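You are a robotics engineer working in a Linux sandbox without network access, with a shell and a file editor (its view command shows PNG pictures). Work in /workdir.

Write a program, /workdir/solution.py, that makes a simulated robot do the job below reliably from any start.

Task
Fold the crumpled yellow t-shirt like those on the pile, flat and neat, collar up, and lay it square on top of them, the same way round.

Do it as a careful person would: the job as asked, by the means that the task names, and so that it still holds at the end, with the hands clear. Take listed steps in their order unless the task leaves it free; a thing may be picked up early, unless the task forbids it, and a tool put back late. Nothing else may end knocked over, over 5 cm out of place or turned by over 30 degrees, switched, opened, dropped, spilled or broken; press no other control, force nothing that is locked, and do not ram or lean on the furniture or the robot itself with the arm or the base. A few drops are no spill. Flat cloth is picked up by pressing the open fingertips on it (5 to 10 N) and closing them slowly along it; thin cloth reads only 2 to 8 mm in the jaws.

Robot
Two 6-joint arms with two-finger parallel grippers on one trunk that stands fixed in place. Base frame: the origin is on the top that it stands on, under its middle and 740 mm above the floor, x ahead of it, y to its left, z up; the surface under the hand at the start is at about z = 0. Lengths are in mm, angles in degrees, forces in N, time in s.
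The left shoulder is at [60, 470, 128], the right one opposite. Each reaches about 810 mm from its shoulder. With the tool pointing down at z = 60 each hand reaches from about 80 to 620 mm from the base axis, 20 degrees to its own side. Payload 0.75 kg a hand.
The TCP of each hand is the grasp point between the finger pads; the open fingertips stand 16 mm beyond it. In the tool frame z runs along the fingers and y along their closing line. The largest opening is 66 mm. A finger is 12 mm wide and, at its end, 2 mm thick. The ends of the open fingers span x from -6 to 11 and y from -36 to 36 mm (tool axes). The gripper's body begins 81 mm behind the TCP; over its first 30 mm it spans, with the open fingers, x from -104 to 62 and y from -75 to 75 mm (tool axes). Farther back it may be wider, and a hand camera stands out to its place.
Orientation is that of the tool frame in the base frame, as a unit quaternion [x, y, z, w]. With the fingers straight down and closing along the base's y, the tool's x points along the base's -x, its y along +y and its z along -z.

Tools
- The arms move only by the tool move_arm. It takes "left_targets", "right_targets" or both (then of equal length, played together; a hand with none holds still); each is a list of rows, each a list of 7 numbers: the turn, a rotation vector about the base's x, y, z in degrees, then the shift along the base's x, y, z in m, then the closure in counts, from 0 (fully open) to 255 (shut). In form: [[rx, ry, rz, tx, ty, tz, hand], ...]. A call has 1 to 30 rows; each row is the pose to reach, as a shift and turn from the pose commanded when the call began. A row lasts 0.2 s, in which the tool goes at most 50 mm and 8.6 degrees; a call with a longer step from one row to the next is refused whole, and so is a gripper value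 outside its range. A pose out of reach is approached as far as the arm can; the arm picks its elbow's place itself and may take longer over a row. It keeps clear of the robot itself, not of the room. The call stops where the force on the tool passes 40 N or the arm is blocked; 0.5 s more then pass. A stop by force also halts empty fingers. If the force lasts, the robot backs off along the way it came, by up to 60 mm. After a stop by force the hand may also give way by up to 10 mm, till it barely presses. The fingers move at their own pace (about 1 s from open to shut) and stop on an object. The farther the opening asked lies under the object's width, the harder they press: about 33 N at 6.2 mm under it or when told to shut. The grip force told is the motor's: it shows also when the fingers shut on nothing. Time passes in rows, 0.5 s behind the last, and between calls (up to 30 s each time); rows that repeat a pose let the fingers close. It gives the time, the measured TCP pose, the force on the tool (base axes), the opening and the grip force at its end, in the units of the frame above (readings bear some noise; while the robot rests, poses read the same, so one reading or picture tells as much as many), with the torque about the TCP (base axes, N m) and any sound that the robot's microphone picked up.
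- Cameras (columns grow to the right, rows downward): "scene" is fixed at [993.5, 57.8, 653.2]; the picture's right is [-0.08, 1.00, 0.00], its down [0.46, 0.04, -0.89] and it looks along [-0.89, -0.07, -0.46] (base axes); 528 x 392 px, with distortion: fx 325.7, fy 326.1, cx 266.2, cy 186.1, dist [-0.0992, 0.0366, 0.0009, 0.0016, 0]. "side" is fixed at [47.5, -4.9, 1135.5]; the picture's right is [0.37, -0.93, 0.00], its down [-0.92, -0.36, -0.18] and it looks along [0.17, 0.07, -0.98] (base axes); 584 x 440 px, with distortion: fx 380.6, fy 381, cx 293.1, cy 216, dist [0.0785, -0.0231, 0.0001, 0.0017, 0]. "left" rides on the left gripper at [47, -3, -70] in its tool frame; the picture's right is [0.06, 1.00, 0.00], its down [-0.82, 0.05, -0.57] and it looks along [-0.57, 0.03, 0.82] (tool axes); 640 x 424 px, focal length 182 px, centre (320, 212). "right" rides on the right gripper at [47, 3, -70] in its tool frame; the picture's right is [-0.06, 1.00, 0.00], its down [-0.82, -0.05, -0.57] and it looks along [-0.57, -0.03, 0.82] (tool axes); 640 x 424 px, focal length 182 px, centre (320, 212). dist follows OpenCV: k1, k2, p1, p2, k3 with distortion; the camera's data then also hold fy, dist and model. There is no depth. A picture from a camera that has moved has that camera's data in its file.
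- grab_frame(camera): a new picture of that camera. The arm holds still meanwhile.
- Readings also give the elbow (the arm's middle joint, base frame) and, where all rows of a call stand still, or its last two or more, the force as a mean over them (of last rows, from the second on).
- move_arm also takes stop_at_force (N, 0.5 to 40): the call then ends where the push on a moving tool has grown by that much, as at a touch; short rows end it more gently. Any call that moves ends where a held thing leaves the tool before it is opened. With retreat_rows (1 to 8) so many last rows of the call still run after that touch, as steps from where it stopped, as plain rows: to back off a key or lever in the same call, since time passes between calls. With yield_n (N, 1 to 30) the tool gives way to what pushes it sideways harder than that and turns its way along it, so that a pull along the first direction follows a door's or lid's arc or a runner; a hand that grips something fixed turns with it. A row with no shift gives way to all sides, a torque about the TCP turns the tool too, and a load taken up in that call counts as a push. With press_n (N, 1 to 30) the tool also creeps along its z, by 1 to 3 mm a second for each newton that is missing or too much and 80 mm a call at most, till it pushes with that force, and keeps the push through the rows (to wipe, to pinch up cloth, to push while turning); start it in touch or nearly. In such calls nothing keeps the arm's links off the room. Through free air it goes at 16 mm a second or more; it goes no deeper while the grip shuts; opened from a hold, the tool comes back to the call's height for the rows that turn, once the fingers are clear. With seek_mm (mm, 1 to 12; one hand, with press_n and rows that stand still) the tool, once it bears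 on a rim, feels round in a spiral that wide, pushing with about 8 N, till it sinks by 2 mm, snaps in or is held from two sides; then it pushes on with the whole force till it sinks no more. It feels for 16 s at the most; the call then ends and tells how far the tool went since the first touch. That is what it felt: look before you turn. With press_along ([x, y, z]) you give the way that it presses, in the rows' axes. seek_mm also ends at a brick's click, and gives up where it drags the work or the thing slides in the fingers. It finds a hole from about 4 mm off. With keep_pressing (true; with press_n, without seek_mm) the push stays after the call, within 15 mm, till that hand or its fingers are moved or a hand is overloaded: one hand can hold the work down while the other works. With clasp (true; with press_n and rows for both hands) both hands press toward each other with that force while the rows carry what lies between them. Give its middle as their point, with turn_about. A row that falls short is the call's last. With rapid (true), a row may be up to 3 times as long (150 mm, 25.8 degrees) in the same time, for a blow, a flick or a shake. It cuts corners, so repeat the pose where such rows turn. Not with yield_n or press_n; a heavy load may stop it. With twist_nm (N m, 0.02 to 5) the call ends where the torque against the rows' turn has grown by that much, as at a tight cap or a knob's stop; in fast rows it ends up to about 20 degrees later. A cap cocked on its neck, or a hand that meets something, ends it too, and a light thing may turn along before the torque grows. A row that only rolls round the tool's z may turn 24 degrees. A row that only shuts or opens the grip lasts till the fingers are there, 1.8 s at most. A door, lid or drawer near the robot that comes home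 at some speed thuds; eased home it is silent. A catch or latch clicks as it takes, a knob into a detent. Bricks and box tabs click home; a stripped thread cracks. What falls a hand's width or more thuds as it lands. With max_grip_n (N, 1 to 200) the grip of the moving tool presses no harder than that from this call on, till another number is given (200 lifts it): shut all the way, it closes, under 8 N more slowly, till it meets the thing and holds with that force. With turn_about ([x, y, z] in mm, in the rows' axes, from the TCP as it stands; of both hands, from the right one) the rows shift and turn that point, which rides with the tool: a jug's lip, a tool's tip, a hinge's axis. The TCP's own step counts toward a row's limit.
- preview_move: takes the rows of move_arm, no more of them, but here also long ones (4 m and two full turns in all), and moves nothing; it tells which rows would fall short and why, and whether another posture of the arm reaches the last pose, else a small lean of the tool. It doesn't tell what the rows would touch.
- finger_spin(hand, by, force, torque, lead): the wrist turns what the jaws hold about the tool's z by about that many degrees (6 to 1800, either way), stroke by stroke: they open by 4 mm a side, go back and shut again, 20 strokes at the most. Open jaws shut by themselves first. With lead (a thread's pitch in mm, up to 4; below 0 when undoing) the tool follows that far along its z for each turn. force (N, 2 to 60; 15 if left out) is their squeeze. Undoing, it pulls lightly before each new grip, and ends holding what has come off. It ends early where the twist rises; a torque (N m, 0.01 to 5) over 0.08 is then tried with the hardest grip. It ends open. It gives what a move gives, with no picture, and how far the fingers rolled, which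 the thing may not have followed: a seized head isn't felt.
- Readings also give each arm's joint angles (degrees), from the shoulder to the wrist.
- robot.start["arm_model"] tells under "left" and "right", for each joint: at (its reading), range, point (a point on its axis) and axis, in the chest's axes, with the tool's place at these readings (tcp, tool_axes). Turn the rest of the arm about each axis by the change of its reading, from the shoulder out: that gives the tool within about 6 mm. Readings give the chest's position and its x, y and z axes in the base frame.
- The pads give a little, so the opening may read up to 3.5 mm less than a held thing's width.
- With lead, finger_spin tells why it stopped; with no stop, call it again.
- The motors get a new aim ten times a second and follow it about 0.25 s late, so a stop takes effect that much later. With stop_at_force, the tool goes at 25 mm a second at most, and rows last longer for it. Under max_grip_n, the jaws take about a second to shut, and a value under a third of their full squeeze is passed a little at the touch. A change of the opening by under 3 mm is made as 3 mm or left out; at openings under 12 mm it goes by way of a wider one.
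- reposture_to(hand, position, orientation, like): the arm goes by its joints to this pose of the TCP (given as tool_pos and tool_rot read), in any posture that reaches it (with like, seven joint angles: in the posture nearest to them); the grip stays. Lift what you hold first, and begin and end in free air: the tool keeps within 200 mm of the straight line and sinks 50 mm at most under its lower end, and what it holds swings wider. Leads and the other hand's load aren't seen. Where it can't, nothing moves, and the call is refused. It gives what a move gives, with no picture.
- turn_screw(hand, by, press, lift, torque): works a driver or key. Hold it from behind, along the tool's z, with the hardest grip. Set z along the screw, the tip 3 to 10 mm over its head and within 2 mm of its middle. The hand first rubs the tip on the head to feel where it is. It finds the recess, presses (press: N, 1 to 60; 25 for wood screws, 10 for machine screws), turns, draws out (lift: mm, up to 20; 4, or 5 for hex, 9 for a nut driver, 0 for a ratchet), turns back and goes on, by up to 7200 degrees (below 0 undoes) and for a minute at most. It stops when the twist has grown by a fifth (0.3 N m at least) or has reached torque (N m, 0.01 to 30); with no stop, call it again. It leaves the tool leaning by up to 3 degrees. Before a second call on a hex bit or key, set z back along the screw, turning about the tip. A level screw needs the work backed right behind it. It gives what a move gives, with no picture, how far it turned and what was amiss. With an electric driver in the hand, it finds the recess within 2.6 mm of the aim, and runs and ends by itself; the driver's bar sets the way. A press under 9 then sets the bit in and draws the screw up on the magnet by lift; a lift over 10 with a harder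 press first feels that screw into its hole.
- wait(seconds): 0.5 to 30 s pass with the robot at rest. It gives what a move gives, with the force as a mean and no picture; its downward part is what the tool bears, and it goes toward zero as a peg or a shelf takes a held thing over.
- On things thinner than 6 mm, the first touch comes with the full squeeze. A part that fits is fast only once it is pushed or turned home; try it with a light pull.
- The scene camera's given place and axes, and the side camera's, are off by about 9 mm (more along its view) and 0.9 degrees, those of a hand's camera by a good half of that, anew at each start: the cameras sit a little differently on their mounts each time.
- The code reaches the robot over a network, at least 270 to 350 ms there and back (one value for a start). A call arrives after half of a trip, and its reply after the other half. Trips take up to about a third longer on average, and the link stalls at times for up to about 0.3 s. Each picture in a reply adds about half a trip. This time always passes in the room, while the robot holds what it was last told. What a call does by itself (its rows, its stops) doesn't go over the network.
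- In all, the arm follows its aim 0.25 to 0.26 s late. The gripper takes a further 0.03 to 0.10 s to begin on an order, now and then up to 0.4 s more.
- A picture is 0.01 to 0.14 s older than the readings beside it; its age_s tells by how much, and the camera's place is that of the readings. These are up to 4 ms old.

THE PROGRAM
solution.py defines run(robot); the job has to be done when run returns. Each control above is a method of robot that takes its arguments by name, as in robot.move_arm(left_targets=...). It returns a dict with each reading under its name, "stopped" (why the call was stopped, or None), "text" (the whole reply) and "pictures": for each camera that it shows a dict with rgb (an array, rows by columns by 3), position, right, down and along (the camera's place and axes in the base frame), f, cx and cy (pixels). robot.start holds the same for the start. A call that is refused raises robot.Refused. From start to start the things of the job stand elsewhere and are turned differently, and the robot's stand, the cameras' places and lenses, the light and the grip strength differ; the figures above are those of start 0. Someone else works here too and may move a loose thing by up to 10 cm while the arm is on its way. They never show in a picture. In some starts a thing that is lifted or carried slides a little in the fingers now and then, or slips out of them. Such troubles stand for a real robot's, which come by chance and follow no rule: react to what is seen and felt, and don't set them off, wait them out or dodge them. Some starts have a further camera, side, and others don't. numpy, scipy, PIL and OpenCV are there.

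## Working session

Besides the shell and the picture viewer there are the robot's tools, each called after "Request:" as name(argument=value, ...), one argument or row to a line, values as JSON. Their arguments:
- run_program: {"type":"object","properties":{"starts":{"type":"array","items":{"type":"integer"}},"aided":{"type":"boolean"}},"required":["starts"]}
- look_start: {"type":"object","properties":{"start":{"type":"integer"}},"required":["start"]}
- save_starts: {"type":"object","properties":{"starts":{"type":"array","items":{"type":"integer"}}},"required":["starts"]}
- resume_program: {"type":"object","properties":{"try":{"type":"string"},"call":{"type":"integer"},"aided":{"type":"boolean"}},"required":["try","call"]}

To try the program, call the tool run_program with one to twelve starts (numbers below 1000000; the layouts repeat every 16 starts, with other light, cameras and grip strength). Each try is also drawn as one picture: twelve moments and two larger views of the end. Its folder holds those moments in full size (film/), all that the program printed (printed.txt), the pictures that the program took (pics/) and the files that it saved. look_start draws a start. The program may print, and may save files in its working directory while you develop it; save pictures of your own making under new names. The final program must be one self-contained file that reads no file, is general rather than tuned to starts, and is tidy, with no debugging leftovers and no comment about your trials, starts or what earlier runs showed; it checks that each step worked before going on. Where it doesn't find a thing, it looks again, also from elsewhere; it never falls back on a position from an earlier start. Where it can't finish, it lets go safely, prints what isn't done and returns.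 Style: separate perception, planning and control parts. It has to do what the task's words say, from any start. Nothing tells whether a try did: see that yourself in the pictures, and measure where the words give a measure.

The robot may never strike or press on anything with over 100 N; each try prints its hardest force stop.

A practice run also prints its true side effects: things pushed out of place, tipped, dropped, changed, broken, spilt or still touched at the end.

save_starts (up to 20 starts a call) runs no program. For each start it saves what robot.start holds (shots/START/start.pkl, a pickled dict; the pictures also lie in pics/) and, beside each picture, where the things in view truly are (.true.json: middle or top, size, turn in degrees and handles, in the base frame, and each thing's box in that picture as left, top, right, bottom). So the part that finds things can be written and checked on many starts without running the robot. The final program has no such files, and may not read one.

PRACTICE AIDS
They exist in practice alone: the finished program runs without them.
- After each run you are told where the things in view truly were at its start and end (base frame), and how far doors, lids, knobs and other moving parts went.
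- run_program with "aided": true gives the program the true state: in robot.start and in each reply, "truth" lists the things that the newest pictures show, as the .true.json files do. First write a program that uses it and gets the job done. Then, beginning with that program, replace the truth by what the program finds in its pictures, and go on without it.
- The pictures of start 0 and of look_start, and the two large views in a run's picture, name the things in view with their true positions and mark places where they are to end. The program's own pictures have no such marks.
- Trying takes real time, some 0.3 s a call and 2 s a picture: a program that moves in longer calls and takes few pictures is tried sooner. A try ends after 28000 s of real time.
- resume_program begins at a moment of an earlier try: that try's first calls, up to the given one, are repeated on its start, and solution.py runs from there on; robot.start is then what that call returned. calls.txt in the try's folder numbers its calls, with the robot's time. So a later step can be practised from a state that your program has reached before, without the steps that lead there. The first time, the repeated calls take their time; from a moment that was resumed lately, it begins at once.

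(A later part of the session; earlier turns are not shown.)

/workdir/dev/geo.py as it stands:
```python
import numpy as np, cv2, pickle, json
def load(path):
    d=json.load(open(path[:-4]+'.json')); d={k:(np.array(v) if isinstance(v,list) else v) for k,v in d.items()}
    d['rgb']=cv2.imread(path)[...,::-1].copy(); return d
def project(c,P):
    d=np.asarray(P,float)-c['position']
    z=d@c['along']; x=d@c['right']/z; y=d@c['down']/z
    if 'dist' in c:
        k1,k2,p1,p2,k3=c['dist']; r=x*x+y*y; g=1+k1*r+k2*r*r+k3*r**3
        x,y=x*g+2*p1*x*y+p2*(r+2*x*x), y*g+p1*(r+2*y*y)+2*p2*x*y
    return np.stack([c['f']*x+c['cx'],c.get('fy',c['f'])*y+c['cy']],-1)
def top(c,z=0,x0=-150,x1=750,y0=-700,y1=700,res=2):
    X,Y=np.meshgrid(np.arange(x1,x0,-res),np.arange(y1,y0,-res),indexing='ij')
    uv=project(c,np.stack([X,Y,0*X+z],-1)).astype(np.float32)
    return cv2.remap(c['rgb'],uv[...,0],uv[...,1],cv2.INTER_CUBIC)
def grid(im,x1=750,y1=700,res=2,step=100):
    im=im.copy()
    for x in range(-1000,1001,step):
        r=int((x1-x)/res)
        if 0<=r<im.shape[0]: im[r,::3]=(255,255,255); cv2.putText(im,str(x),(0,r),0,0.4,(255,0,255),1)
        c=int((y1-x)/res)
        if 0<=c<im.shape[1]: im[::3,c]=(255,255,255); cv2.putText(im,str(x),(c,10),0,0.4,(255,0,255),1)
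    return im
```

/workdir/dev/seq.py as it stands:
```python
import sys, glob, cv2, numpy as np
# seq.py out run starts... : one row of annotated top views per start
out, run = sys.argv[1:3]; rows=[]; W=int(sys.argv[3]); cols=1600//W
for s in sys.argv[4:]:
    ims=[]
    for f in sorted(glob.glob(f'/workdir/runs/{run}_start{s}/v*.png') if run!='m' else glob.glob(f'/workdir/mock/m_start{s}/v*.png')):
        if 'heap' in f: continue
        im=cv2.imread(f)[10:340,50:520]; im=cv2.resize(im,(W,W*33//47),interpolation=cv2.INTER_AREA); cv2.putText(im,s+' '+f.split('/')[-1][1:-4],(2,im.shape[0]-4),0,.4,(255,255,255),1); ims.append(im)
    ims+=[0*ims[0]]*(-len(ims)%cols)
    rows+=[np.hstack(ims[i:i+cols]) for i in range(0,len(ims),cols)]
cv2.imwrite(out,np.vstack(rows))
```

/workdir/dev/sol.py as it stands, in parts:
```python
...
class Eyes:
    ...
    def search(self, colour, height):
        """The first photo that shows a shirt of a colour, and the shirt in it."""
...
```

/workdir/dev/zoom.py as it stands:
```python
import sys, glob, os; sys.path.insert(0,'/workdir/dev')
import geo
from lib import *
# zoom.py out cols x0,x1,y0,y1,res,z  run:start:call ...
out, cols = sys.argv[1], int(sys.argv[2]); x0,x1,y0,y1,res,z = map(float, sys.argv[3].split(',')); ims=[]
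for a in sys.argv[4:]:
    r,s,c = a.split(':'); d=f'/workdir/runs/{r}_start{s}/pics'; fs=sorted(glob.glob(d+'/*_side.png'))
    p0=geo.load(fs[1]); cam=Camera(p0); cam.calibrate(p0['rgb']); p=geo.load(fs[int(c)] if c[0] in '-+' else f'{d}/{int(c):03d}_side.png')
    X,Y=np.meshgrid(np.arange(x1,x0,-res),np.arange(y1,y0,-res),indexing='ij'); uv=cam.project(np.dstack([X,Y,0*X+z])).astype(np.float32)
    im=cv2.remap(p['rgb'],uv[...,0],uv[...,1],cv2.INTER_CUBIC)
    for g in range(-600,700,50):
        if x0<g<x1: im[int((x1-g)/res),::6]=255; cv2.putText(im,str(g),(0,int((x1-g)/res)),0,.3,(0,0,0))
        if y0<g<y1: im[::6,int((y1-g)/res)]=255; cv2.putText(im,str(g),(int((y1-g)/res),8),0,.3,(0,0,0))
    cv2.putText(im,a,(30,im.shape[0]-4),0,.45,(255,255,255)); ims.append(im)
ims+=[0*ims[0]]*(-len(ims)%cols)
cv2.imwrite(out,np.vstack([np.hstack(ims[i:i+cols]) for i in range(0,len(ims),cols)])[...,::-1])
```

```bash
cd /workdir; for s in 17 23 27 24; do echo == $s; grep -v '^  #' runs/013_start$s/log.txt | cut -c1-150; done; rm -f view/*.png; python3 dev/seq.py view/a.png 013 266 17 23 27 24
```

```text
== 17
VARIANT 2
LOOK carry_out area 319
PILE red [ 134. -261.] 0.9 [182. 219.] 52
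LOOK spread area 319
PINCH left [152. 170.] (8, 30, 3, 0.7, 1.0, 10) dev -1 lean [0. 0.] held 3.0 at [151. 174.   8.]
LOOK take_both_ends area 489
PINCH left [321. 222.] (8, 30, 3, 0.7, 1.0, 10) dev -3 lean [0. 0.] held 2.7 at [318. 227.   5.]
LOOK take_both_ends area 553
PINCH right [329. 116.] (12, 34, 3, 0.7, 0.6, 10) dev -12 lean [-2. 24.] held 3.0 at [328. 113.   2.]
LOOK open_out area 673
PINCH right [264. -14.] (12, 34, 3, 0.7, 0.6, 10) dev 14 lean [0. 0.] held 1.6 at [262. -20.   6.]
LOOK open_out area 1011
PINCH right [181.  30.] (12, 34, 3, 0.7, 0.6, 10) dev 8 lean [0. 0.] held 1.9 at [179.  26.   7.]
LOOK open_out area 900
PINCH right [209.  16.] (12, 34, 3, 0.7, 0.6, 10) dev 7 lean [0. 0.] held 2.2 at [208.  12.   5.]
LOOK open_out area 569
SETBACK in fold_and_stack : the shirt's hem does not show
SETBACK in fold_and_stack : the shirt's hem does not show
END ['the shirt is not folded and stacked', "the shirt's hem does not show"]
== 23
VARIANT 2
LOOK carry_out area 312
PILE red [ 135. -254.] 0.8 [179. 215.] 58
LOOK spread area 312
PINCH left [ 85. 267.] (8, 30, 3, 0.7, 1.0, 10) dev -1 lean [0. 0.] held 3.0 at [ 83. 274.  12.]
LOOK take_both_ends area 569
PINCH right [328.  98.] (12, 34, 3, 0.7, 0.6, 10) dev -9 lean [ 2. 16.] held 4.1 at [324.  98.   5.]
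LOOK open_out area 700
PINCH right [310.  53.] (12, 34, 3, 0.7, 0.6, 10) dev 11 lean [4. 2.] held 3.0 at [309.  53.   6.]
LOOK open_out area 1057
PINCH left [238. 287.] (12, 34, 3, 0.7, 0.6, 10) dev 3 lean [0. 0.] held 2.2 at [234. 290.  12.]
LOOK open_out area 818
PINCH left [315. 304.] (12, 34, 3, 0.7, 0.6, 10) dev 0 lean [0. 0.] held 3.0 at [308. 306.   8.]
LOOK open_out area 749
SETBACK in fold_and_stack : the shirt's hem does not show
SETBACK in fold_and_stack : the shirt's hem does not show
END ['the shirt is not folded and stacked', "the shirt's hem does not show"]
== 27
VARIANT 0
LOOK carry_out area 315
PILE red [ 134. -255.] 1.5 [180. 217.] 61
LOOK spread area 315
PINCH left [167. 244.] (8, 30, 3, 0.7, 1.0, 10) dev 1 lean [0. 0.] held 3.4 at [164. 249.  12.]
LOOK take_both_ends area 632
PINCH right [295.  88.] (12, 34, 3, 0.7, 0.6, 10) dev -3 lean [ 2. 12.] held 3.6 at [293.  87.  10.]
LOOK open_out area 770
PINCH right [303. -55.] (12, 34, 3, 0.7, 0.6, 10) dev -1 lean [0. 0.] held 2.8 at [301. -60.   7.]
LOOK open_out area 627
PINCH right [284. -56.] (12, 34, 3, 0.7, 0.6, 10) dev -4 lean [0. 0.] held 2.2 at [282. -60.   7.]
LOOK open_out area 544
PINCH right [325. -41.] (12, 34, 3, 0.7, 0.6, 10) dev 6 lean [0. 0.] held 3.1 at [324. -45.   9.]
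LOOK open_out area 386
SETBACK in fold_and_stack : the shirt's hem does not show
SETBACK in fold_and_stack : the shirt's hem does not show
END ['the shirt is not folded and stacked', "the shirt's hem does not show"]
== 24
VARIANT 0
LOOK carry_out area 316
PILE red [ 133. -253.] 1.1 [178. 215.] 64
LOOK spread area 316
PINCH left [ 92. 167.] (8, 30, 3, 0.7, 1.0, 10) dev -1 lean [0. 0.] held 3.1 at [ 91. 171.   9.]
LOOK take_both_ends area 599
PINCH right [332.  84.] (12, 34, 3, 0.7, 0.6, 10) dev -9 lean [-1. 16.] held 4.2 at [327.  83.   8.]
LOOK open_out area 705
PINCH right [302.  65.] (12, 34, 3, 0.7, 0.6, 10) dev 12 lean [8. 2.] held 3.8 at [302.  67.   9.]
LOOK open_out area 1170
PINCH right [ 234. -106.] (12, 34, 3, 0.7, 0.6, 10) dev 0 lean [0. 0.] held 2.0 at [ 233. -109.    7.]
LOOK open_out area 949
PINCH right [210.   2.] (12, 34, 3, 0.7, 0.6, 10) dev 5 lean [0. 0.] held 2.9 at [209.  -2.   5.]
LOOK open_out area 1029
PINCH left [205. 247.] (0, 34, 5, 0.7, 0.2, 6) dev -21 lean [0. 0.] held 3.1 at [202. 249.  11.]
PINCH right [233. -20.] (0, 34, 5, 0.7, 0.2, 6) dev 21 lean [0. 0.] held 3.1 at [233. -23.   8.]
LOOK spread area 1270
FLAT [95. 30.] 8 W [-145.  138.] [-158.  147.] neck [  0. 411.] u [-185.   -4.] [210. 414.]
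FOLD -1 80 spots [-86.   7.] [-80. 399.] ends [-86.  20.] [-80. 406.]
PINCH right [134. -51.] (20, 44, 5, 2.6, 2.0, 0) dev 5 lean [0. 0.] held 4.3 at [133. -56.   6.]
PINCH left [482.   6.] (20, 44, 5, 2.6, 2.0, 0) dev -9 lean [24.  0.] held 4.5 at [481.   6.   3.]
LOOK tuck area 1004
FOLD 1 80 spots [62. -5.] [ 68. 410.] ends [62. 16.] [ 72. 402.]
PINCH right [100.  94.] (20, 44, 5, 2.6, 2.0, 0) dev 4 lean [0. 0.] held 3.2 at [101.  90.   8.]
PINCH left [471. 153.] (20, 44, 5, 2.6, 2.0, 0) dev -6 lean [0. 0.] held 4.6 at [468. 154.   3.]
LOOK tuck area 654
STRIP [101.  27.] 9 [-77.  78.] [-77.  79.] [-77.  76.] [-77.  80.] [-73.  78.] neck [ -4. 433.] []
PILE red [ 134. -253.] 1.1 [178. 217.] 65
PINCH left [303. 106.] (29, 66, 6, 5.2, 2.0, 0) dev 0 lean [  5. -32.] held 6.3 at [302. 108.   5.]
PINCH right [318.  15.] (29, 66, 6, 5.2, 2.0, 0) dev -1 lean [-5. 41.] held 6.4 at [319.  15.  10.]
LAID (array([  45., -210.,   85.,  -89.,  -10.,  -42.,    0.]), array([  8.,   1., -13.])) (array([  47., -301.,   85.,   90.,   10.,   26.,    0.]), 
PILE yellow [ 135. -260.] 3.0 [203. 221.] 90
RESULT [-7.  1.] 2 [203. 221.] 0.87 neck [ -2. 113.] rise 26 []
ATTEMPT []
END []
```

View /workdir/view/a.png

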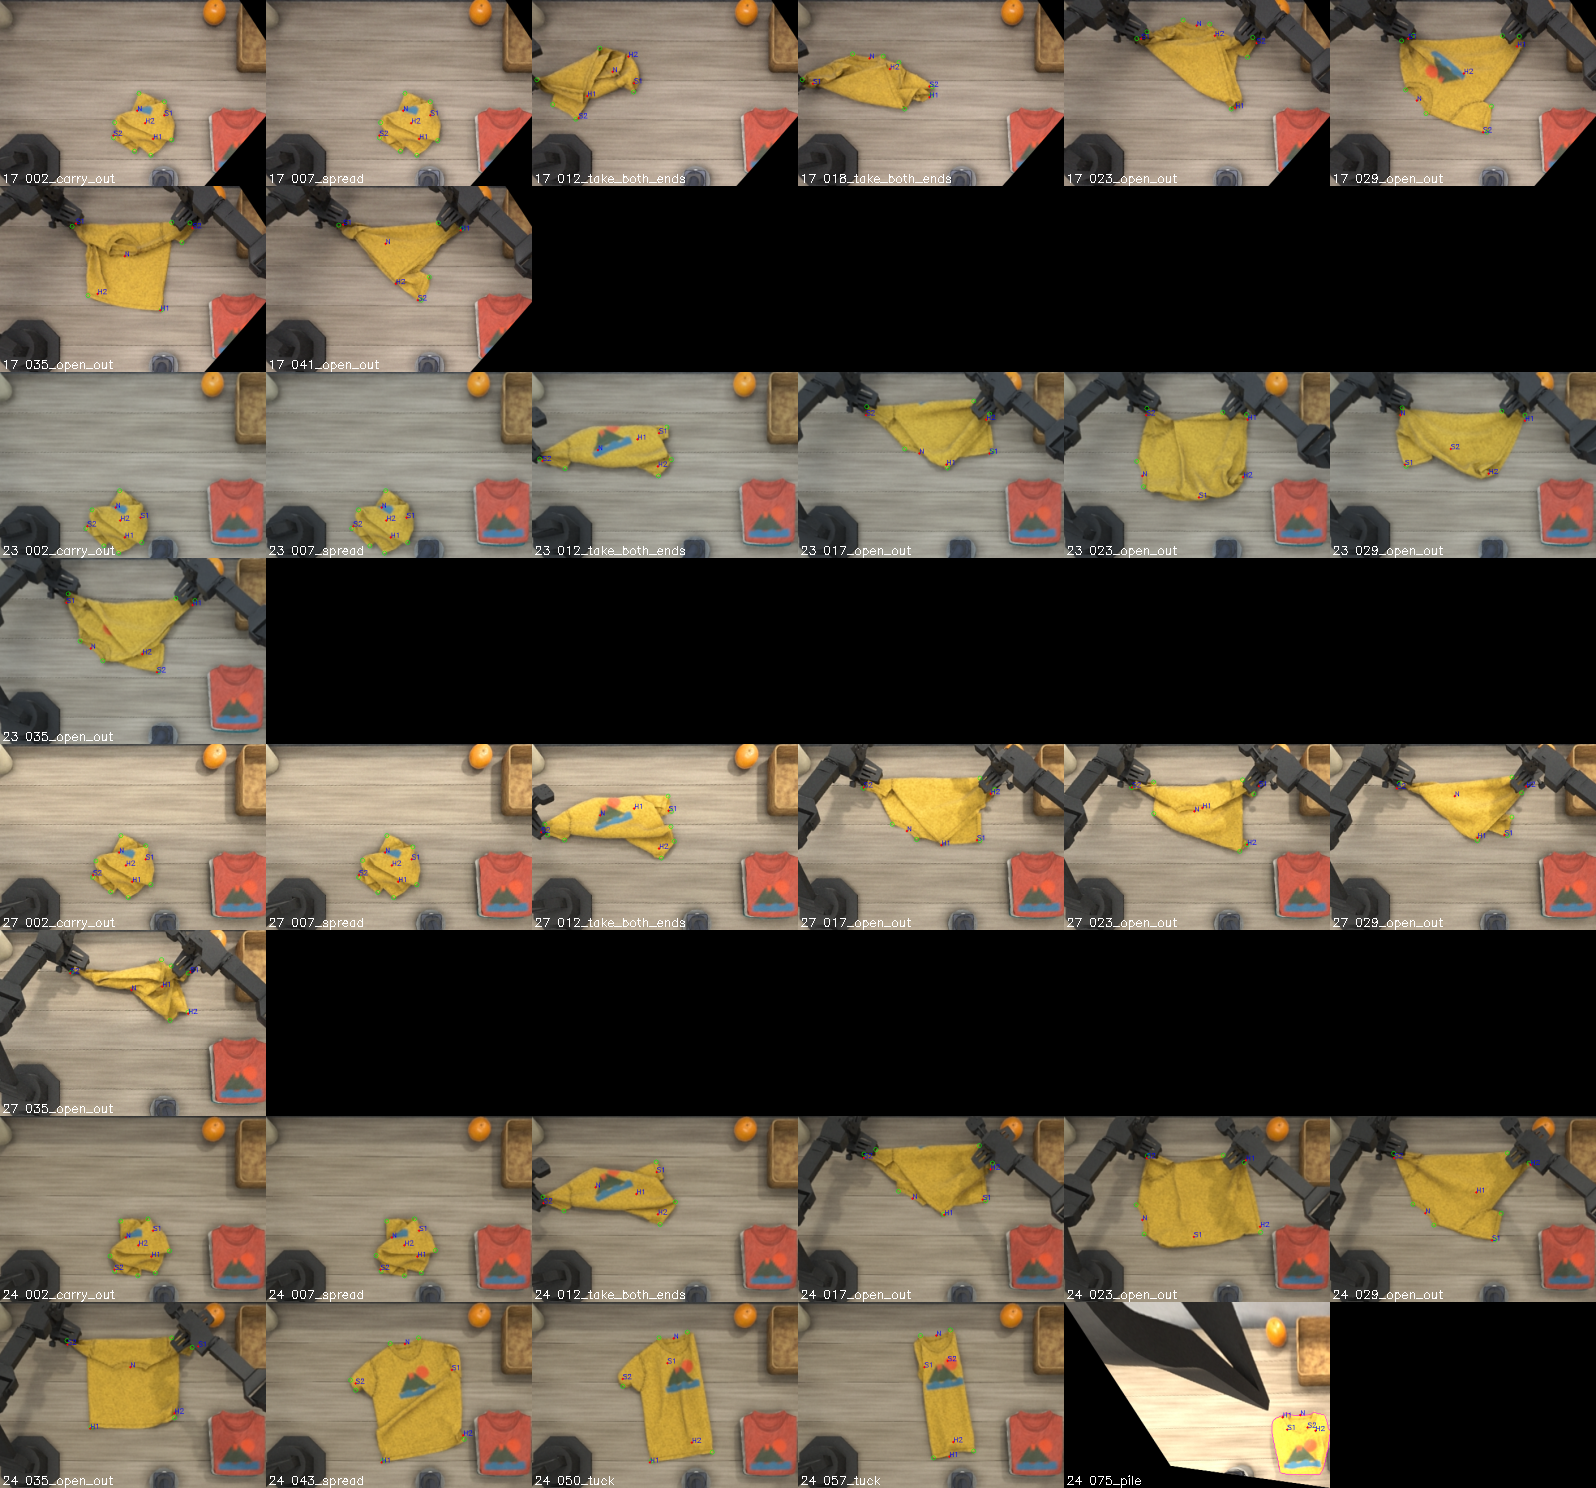

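```bash
cd /workdir && rm -f view/*.png; cat > dev/seq2.py <<'E'
import sys, glob, cv2, numpy as np
# seq2.py out run W pattern starts... : annotated top views whose names match, one row per start
import re
out, run, W, pat = sys.argv[1:5]; W=int(W); rows=[]; cols=1600//W
for s in sys.argv[5:]:
    ims=[]
    for f in sorted(glob.glob(f'/workdir/runs/{run}_start{s}/v*.png')):
        if not re.search(pat, f.split('/')[-1]): continue
        im=cv2.imread(f)[10:340,50:520]; im=cv2.resize(im,(W,W*33//47),interpolation=cv2.INTER_AREA); cv2.putText(im,s+' '+f.split('/')[-1][1:-4],(2,im.shape[0]-4),0,.4,(255,255,255),1); ims.append(im)
    rows+=ims if '-c' in out else ims+[0*ims[0]]*(-len(ims)%cols)
rows+=[0*rows[0]]*(-len(rows)%cols)
cv2.imwrite(out,np.vstack([np.hstack(rows[i:i+cols]) for i in range(0,len(rows),cols)]))
E
python3 dev/seq2.py view/a.png 013 266 'take|open|v0[2-9].*spread|tuck' 16 18 19 20 21 22 25 26; python3 dev/seq2.py view/b-c.png 011 266 'line|draped|apex' 16 18 19 20 21 22 23 24 25 26 27 29
```

```text
(no output)
```

View /workdir/view/a.png

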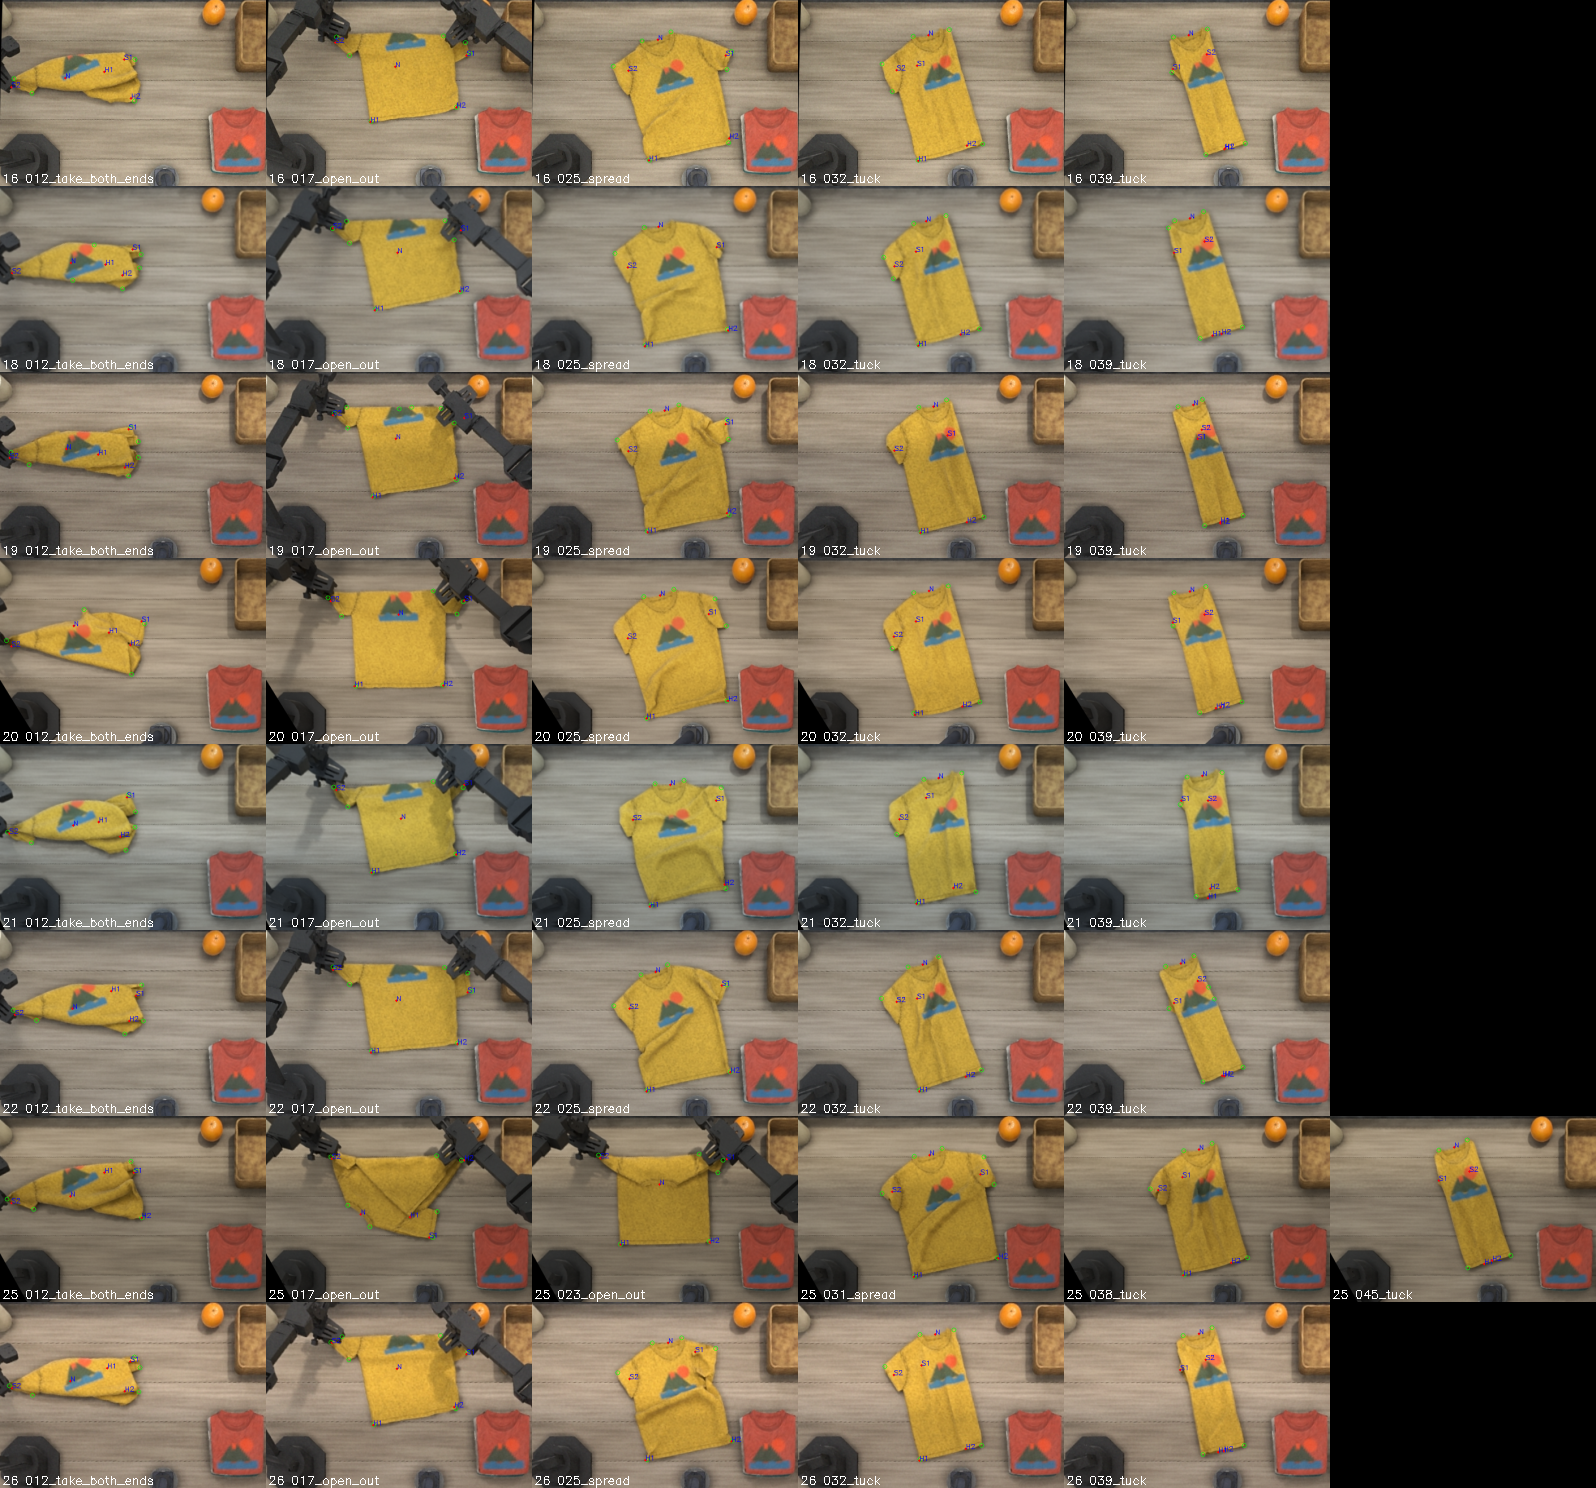

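View /workdir/view/b-c.png

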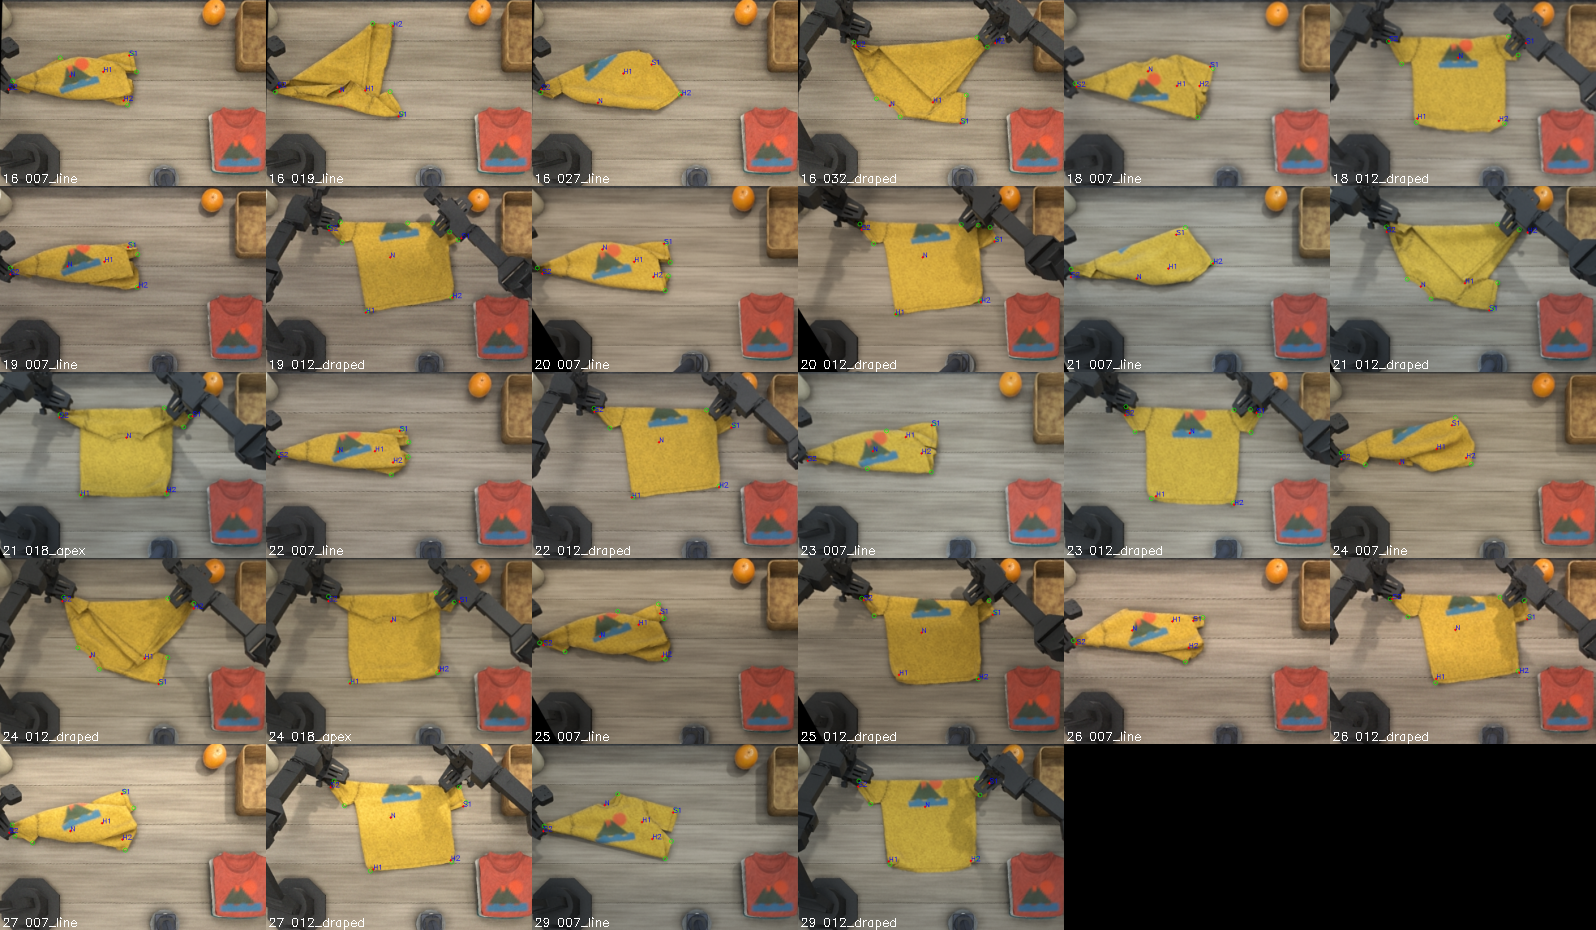

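```bash
cd /workdir && for s in 16 18 19 20 21 22 24 25 26; do echo == $s; grep -E 'FLAT|FOLD|STRIP|PILE|LAID|RESULT|FINISH|\(29|\(36' runs/013_start$s/log.txt | cut -c1-200; grep ' pic ' runs/013_start$s/log.txt | tail -2 | awk '{print $NF}' | xargs; done; ls runs/013_start16/pics | grep png | xargs; cat dev/tnew.py | head -30
```

```text
== 16
PILE red [ 132. -252.] 1.7 [179. 213.] 70
FLAT [99. 24.] 16 W [-156.  148.] [-164.  141.] neck [  0. 426.] u [-240.  -10.] [179. 429.]
FOLD -1 80 spots [-83.  -4.] [-82. 411.] ends [-83.  20.] [-82. 406.]
FOLD 1 80 spots [61. -0.] [ 60. 417.] ends [61. 22.] [ 61. 407.]
STRIP [110.   3.] 19 [-73.  79.] [-73.  74.] [-75.  69.] [-74.  82.] [-76.  70.] neck [ -6. 436.] ["the strip's sides are not straight"]
PILE red [ 132. -252.] 1.3 [178. 213.] 69
PINCH left [303. 112.] (29, 66, 6, 5.2, 2.0, 0) dev 3 lean [ 14. -33.] held 6.1 at [303. 113.  10.]
PINCH right [331.  32.] (29, 66, 6, 5.2, 2.0, 0) dev -6 lean [-8. 40.] held 7.0 at [330.  29.   1.]
LAID (array([  45., -213.,   89.,  -86.,  -11.,  -43.,    0.]), array([ 5., -0., -8.])) (array([  47., -296.,   89.,   86.,  -23.,   30.,    0.]), array([ 2., -1.,  6.]))
PILE yellow [ 133. -264.] -1.3 [171. 210.] 98
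RESULT [-11.   1.] -3 [171. 210.] 0.88 neck [  0. 104.] rise 29 []
109.0 107.0
== 18
PILE red [ 133. -254.] 1.1 [180. 215.] 59
FLAT [103.  30.] 14 W [-146.  155.] [-160.  140.] neck [  0. 414.] u [-204.  -14.] [180. 414.]
FOLD -1 80 spots [-85.  -5.] [-78. 399.] ends [-85.  20.] [-79. 405.]
FOLD 1 80 spots [57. -1.] [ 64. 407.] ends [58. 22.] [ 72. 407.]
STRIP [117.  20.] 17 [-82.  84.] [-83.  83.] [-80.  79.] [-79.  82.] [-79.  76.] neck [ -8. 432.] []
PILE red [ 133. -254.] 1.4 [179. 215.] 60
PINCH left [305. 130.] (29, 66, 6, 5.2, 2.0, 0) dev 1 lean [ 10. -30.] held 6.8 at [303. 131.   9.]
PINCH right [335.  33.] (29, 66, 6, 5.2, 2.0, 0) dev -4 lean [-8. 35.] held 6.4 at [332.  32.   3.]
LAID (array([  45., -206.,   80.,  -88.,  -10.,  -35.,    0.]), array([6., 1., 2.])) (array([  47., -306.,   80.,   88.,  -23.,   30.,    0.]), array([ 2., -1.,  5.]))
PILE yellow [ 129. -263.] -2.7 [183. 216.] 84
RESULT [-9. -4.] -4 [183. 216.] 0.9 neck [ -8. 109.] rise 25 []
105.0 100.0
== 19
PILE red [ 133. -252.] 1.3 [178. 215.] 71
FLAT [99. 26.] 12 W [-150.  152.] [-162.  140.] neck [  0. 421.] u [-212.   -5.] [187. 421.]
FOLD -1 80 spots [-83.  -2.] [-82. 403.] ends [-83.  20.] [-82. 406.]
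FOLD 1 80 spots [53. -5.] [ 66. 414.] ends [54. 18.] [ 75. 404.]
STRIP [108.  11.] 17 [-74.  75.] [-72.  72.] [-69.  67.] [-65.  65.] [-62.  63.] neck [-12. 439.] ['the strip is not as wide as it should be']
PILE red [ 133. -252.] 1.3 [178. 215.] 70
PINCH left [307. 111.] (29, 66, 6, 5.2, 2.0, 0) dev -1 lean [ 10. -35.] held 6.7 at [305. 113.   5.]
PINCH right [330.  40.] (29, 66, 6, 5.2, 2.0, 0) dev -3 lean [-10.  39.] held 5.9 at [327.  39.   5.]
LAID (array([  45., -216.,   90.,  -90.,  -10.,  -45.,    0.]), array([ -0.,  -1., -15.])) (array([  47., -292.,   90.,   88.,  -25.,   34.,    0.]), array([1., 1., 4.]))
PILE yellow [ 125. -274.] -3.5 [172. 211.] 97
RESULT [-22.  -8.] -5 [172. 211.] 0.89 neck [  6. 109.] rise 27 ["the shirt's edges are off the pile's"]
109.0 106.0
== 20
PILE red [ 137. -252.] 0.9 [179. 215.] 52
FLAT [105.  24.] 15 W [-142.  150.] [-155.  146.] neck [  0. 424.] u [-202.   -9.] [187. 425.]
FOLD -1 80 spots [-82.  -1.] [-84. 407.] ends [-82.  20.] [-84. 405.]
FOLD 1 80 spots [64.  0.] [ 64. 417.] ends [64. 19.] [ 69. 405.]
STRIP [108.  22.] 16 [-77.  83.] [-78.  79.] [-81.  77.] [-79.  79.] [-75.  81.] neck [  2. 435.] []
PILE red [ 137. -252.] 0.7 [179. 216.] 51
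PINCH left [304. 119.] (36, 66, 6, 5.2, 2.0, 0) dev 1 lean [ 10. -34.] held 6.5 at [301. 122.   6.]
PINCH right [327.  36.] (36, 66, 6, 5.2, 2.0, 0) dev -2 lean [-9. 35.] held 6.2 at [323.  33.   0.]
LAID (array([  49., -210.,   71.,  -88.,  -10.,  -39.,    0.]), array([ 7.,  1., -6.])) (array([  50., -297.,   71.,   89.,  -24.,   35.,    0.]), array([ 3., -3.,  6.]))
PILE yellow [ 136. -253.] 1.0 [182. 213.] 80
RESULT [-1. -1.] 0 [182. 213.] 0.91 neck [  6. 108.] rise 30 []
96.0 95.0
== 21
PILE red [ 133. -253.] 1.1 [178. 215.] 67
FLAT [102.  28.] 10 W [-138.  141.] [-144.  156.] neck [  0. 407.] u [-191.  -13.] [194. 410.]
FOLD -1 79 spots [-75.   2.] [-79. 383.] ends [-76.  20.] [-79. 406.]
FOLD 1 79 spots [69. -7.] [ 65. 406.] ends [68. 19.] [ 65. 404.]
STRIP [107.  36.] 8 [-75.  81.] [-77.  77.] [-80.  76.] [-77.  75.] [-76.  75.] neck [ -2. 432.] []
PILE red [ 133. -252.] 1.4 [178. 215.] 67
PINCH left [313. 108.] (29, 66, 6, 5.2, 2.0, 0) dev 3 lean [  6. -31.] held 6.5 at [309. 110.   6.]
PINCH right [325.  14.] (29, 66, 6, 5.2, 2.0, 0) dev 0 lean [-5. 36.] held 6.2 at [322.  12.   3.]
LAID (array([  45., -208.,   87.,  -85.,   -9.,  -41.,    0.]), array([  5.,   2., -18.])) (array([  47., -301.,   87.,   91.,   10.,   26.,    0.]), array([ 1., -2.,  2.]))
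PILE yellow [ 120. -266.] -5.7 [187. 223.] 94
RESULT [-14. -13.] -7 [187. 223.] 0.87 neck [  8. 111.] rise 28 ["the shirt's edges are off the pile's"]
101.0 100.0
== 22
PILE red [ 134. -256.] 1.1 [180. 217.] 55
FLAT [101.  34.] 15 W [-160.  143.] [-169.  145.] neck [  2. 413.] u [-231.  -11.] [177. 417.]
FOLD -1 81 spots [-91.  -6.] [-79. 404.] ends [-90.  20.] [-79. 405.]
FOLD 1 81 spots [51.  4.] [ 69. 410.] ends [53. 23.] [ 77. 407.]
STRIP [121.  13.] 23 [-76.  78.] [-74.  75.] [-77.  72.] [-67.  85.] [-74.  71.] neck [-14. 437.] ["the strip's sides are not straight"]
PILE red [ 134. -256.] 1.6 [180. 217.] 55
PINCH left [303. 137.] (29, 66, 6, 5.2, 2.0, 0) dev 1 lean [ 15. -33.] held 6.8 at [306. 134.   9.]
PINCH right [339.  52.] (29, 66, 6, 5.2, 2.0, 0) dev -3 lean [-12.  34.] held 6.2 at [337.  49.   0.]
LAID (array([  45., -215.,   75.,  -87.,  -10.,  -43.,    0.]), array([ 9.,  2., -2.])) (array([  48., -302.,   75.,   88.,  -22.,   29.,    0.]), array([0., 0., 2.]))
PILE yellow [ 136. -266.] -5.6 [180. 218.] 83
RESULT [-10.   2.] -7 [180. 218.] 0.86 neck [ -6. 108.] rise 28 []
105.0 105.0
== 24
PILE red [ 133. -253.] 1.1 [178. 215.] 64
FLAT [95. 30.] 8 W [-145.  138.] [-158.  147.] neck [  0. 411.] u [-185.   -4.] [210. 414.]
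FOLD -1 80 spots [-86.   7.] [-80. 399.] ends [-86.  20.] [-80. 406.]
FOLD 1 80 spots [62. -5.] [ 68. 410.] ends [62. 16.] [ 72. 402.]
STRIP [101.  27.] 9 [-77.  78.] [-77.  79.] [-77.  76.] [-77.  80.] [-73.  78.] neck [ -4. 433.] []
PILE red [ 134. -253.] 1.1 [178. 217.] 65
PINCH left [303. 106.] (29, 66, 6, 5.2, 2.0, 0) dev 0 lean [  5. -32.] held 6.3 at [302. 108.   5.]
PINCH right [318.  15.] (29, 66, 6, 5.2, 2.0, 0) dev -1 lean [-5. 41.] held 6.4 at [319.  15.  10.]
LAID (array([  45., -210.,   85.,  -89.,  -10.,  -42.,    0.]), array([  8.,   1., -13.])) (array([  47., -301.,   85.,   90.,   10.,   26.,    0.]), array([-1., -3.,  3.]))
PILE yellow [ 135. -260.] 3.0 [203. 221.] 90
RESULT [-7.  1.] 2 [203. 221.] 0.87 neck [ -2. 113.] rise 26 []
101.0 99.0
== 25
PILE red [ 134. -252.] 1.3 [180. 217.] 58
FLAT [103.  21.] 14 W [-155.  153.] [-160.  150.] neck [ -2. 417.] u [-209.   -7.] [192. 421.]
FOLD -1 80 spots [-83.  -3.] [-82. 403.] ends [-83.  20.] [-82. 405.]
FOLD 1 80 spots [66.  3.] [ 62. 415.] ends [66. 27.] [ 80. 412.]
STRIP [120.  16.] 17 [-82.  82.] [-79.  83.] [-83.  79.] [-78.  79.] [-77.  78.] neck [ -2. 435.] []
PILE red [ 134. -254.] 1.0 [180. 217.] 58
PINCH left [309. 128.] (29, 66, 6, 5.2, 2.0, 0) dev 1 lean [ 10. -30.] held 5.3 at [307. 132.   7.]
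PINCH right [340.  29.] (29, 66, 6, 5.2, 2.0, 0) dev -5 lean [-7. 31.] held 6.2 at [336.  25.  -3.]
LAID (array([  45., -203.,   78.,  -88.,  -10.,  -35.,    0.]), array([ 5.,  2., -0.])) (array([  47., -308.,   78.,   86.,  -22.,   26.,    0.]), array([ 1., -1.,  7.]))
PILE yellow [ 130. -259.] 0.5 [196. 219.] 85
RESULT [-6. -4.] -1 [196. 219.] 0.87 neck [-12. 109.] rise 27 []
106.0 103.0
== 26
PILE red [ 134. -253.] 1.3 [179. 216.] 62
FLAT [107.  19.] 12 W [-151.  152.] [-149.  159.] neck [ -2. 406.] u [-166.   -3.] [196. 407.]
FOLD -1 80 spots [-77.  -0.] [-80. 385.] ends [-77.  20.] [-80. 405.]
FOLD 1 80 spots [62. -3.] [ 70. 418.] ends [63. 21.] [ 74. 406.]
STRIP [112.  12.] 14 [-77.  82.] [-75.  78.] [-78.  71.] [-76.  80.] [-75.  78.] neck [ -8. 431.] []
PILE red [ 134. -253.] 1.3 [179. 216.] 63
PINCH left [309.  96.] (36, 66, 6, 5.2, 2.0, 0) dev 2 lean [ 10. -35.] held 7.2 at [307.  98.   6.]
PINCH right [327.  22.] (36, 66, 6, 5.2, 2.0, 0) dev 0 lean [-14.  39.] held 6.8 at [327.  19.   5.]
LAID (array([  46., -218.,   83.,  -87.,  -10.,  -45.,    0.]), array([ 5., -0., -0.])) (array([  47., -292.,   83.,   91.,  -24.,   34.,    0.]), array([ 3., -3.,  6.]))
PILE yellow [ 134. -262.] -4.1 [171. 217.] 88
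RESULT [-9. -0.] -5 [171. 217.] 0.9 neck [ -8. 111.] rise 26 []
104.0 100.0
000_left.png 000_right.png 000_scene.png 000_side.png 002_side.png 003_side.png 005_right.png 008_side.png 016_side.png 023_side.png 034_side.png 045_side.png 054_side.png 055_side.png 058_right.png 065_scene.png 066_side.png 068_scene.png 069_side.png 072_side.png 075_right.png 078_left.png 082_scene.png 089_scene.png 090_side.png 092_left.png
import sys, glob, re, time; sys.path.insert(0,'/workdir/dev')
import geo
import types; src=open('/workdir/dev/sol.py').read().replace("if misfit > 3.4:","MIS.append(round(float(misfit),1))\n        if misfit > 9:"); MIS=[]; exec(src)
np.set_printoptions(precision=0, suppress=True, linewidth=220)
def photos(d, cam='side'):
    fs=sorted(glob.glob(d+f'/pics/*_{cam}.png'))[1:]; P=[Photo(geo.load(f)) for f in fs]
    if cam=='side':
        P[0].calibrate()
        for p in P: p.correction=P[0].correction
    return P
if __name__=='__main__':
  for d in sorted(glob.glob('/workdir/runs/012_start*')):
    o=photos(d)[-1]; c=photos(d,'right')[-1]; t=time.time(); pile=top_of_pile(o,c,'red'); r=Room(TopView(o,4.))
    print(d[-8:],pile.frame.origin,round(pile.frame.axis,1),pile.size,round(pile.top),pile.shirt.neck(pile.frame),packet_faults(pile,pile),flat_drape(pile).frame.origin,round(area(pile.shirt.mask)/np.prod(pile.size),2),r.distance(np.array([[600,0,0],[500,-170,0],[350,-300,0],[135,-251,0.]])),MIS[-1])
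  for d in sorted(glob.glob('/workdir/runs/011_start*')):
    names=[l.split()[1] for l in open(d+'/log.txt') if l.startswith('LOOK')]; out=[]; bed=Frame((128,24),22)
    for n,p in zip(names,photos(d)):
        s=Shirt(TopView(p,4. if n!='pile' else 85.),'yellow')
        try:
            if n in('draped','apex'): out.append((bool(s.hem()),bool(s.rolled_hem(OPENING_DRAPE.frame))))
            if n=='hem': fr=flat_frame(s,bed); out+=[s.shows_print(),bool(s.hem()),round(fr.axis)]
            if n in('hem','right'): sp,e,i=fold_line(s,fr,-1 if n=='hem' else 1,81,n=='hem'); out+=[fr.local(np.array([sp[RIGHT].place,sp[LEFT].place,e[RIGHT],e[LEFT]])).ravel()]
            if n=='strip': f2=s.squared(fr,40,370); out.append([x[-12:] for x in strip_faults(s,f2,pile)])
            if n=='pile': pk=Packet(s,90); out.append([x[-12:] for x in packet_faults(pk,pile)])
        except Setback as e: out.append(f'{n}: {e}')
    print(d[-2:],*out,MIS[-5:])
```

```bash
cd /workdir && rm -f view/*.png; A=""; for s in 16 18 19 20 21 22 24 25 26; do A="$A 013:$s:-2 013:$s:-1"; done; python3 dev/zoom.py view/a.png 6 -30,290,-400,-100,1.1,85 $A
```

```text
(no output)
```

View /workdir/view/a.png

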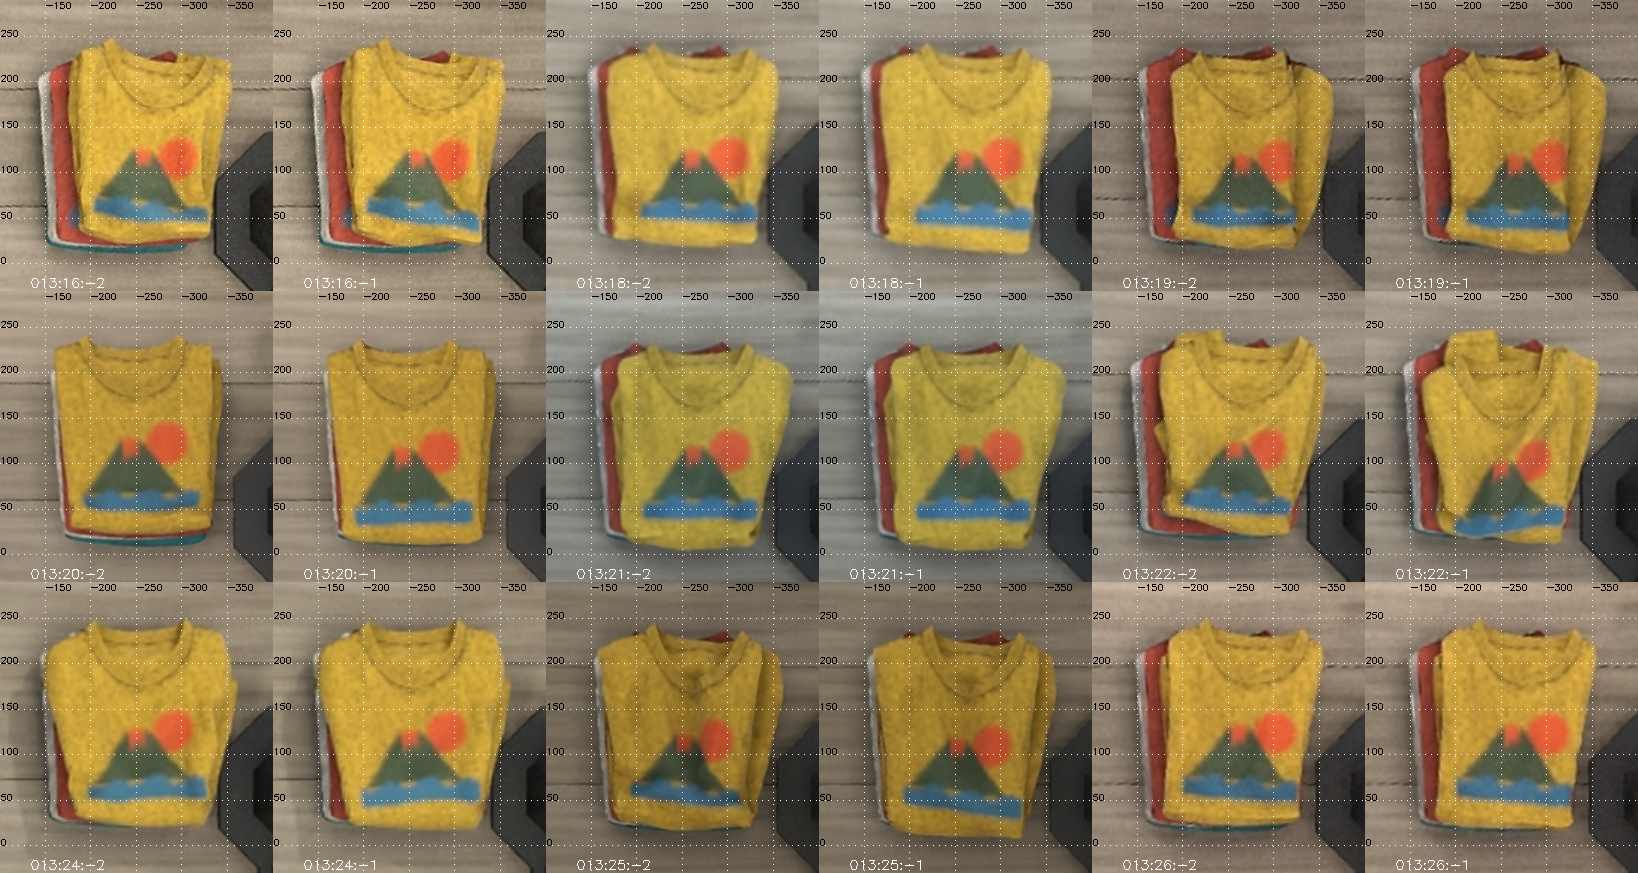

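```bash
cd /workdir && rm -f view/*.png; cat > dev/prof.py <<'E'
import sys, glob, cv2, numpy as np
run=sys.argv[1]; rows=[]
for s in sys.argv[2:]:
    d=f'/workdir/runs/{run}_start{s}/pics'; sc=sorted(glob.glob(d+'/*_scene.png'))[1:]; lf=sorted(glob.glob(d+'/*_left.png'))[1:]
    import json
    j=json.load(open(sc[0][:-4]+'.json')); P=np.array([250,-251,170.])-j['position']; z=P@j['along']; c=(j['cx']+j['f']*(P@j['right'])/z, j['cy']+j['f']*(P@j['down'])/z)
    ims=[cv2.resize(cv2.getRectSubPix(cv2.imread(f),(130,150),c),(260,300),interpolation=cv2.INTER_CUBIC) for f in sc[:3]]
    ims+=[cv2.resize(cv2.imread(f)[30:255,170:470],(400,300),interpolation=cv2.INTER_CUBIC) for f in lf[:2]]
    im=np.hstack(ims); cv2.putText(im,s,(2,15),0,.6,(0,0,255),2); rows.append(im)
cv2.imwrite('/workdir/view/a.png',np.vstack(rows))
E
python3 dev/prof.py 013 16 19 20 21 25
```

```text
(no output)
```

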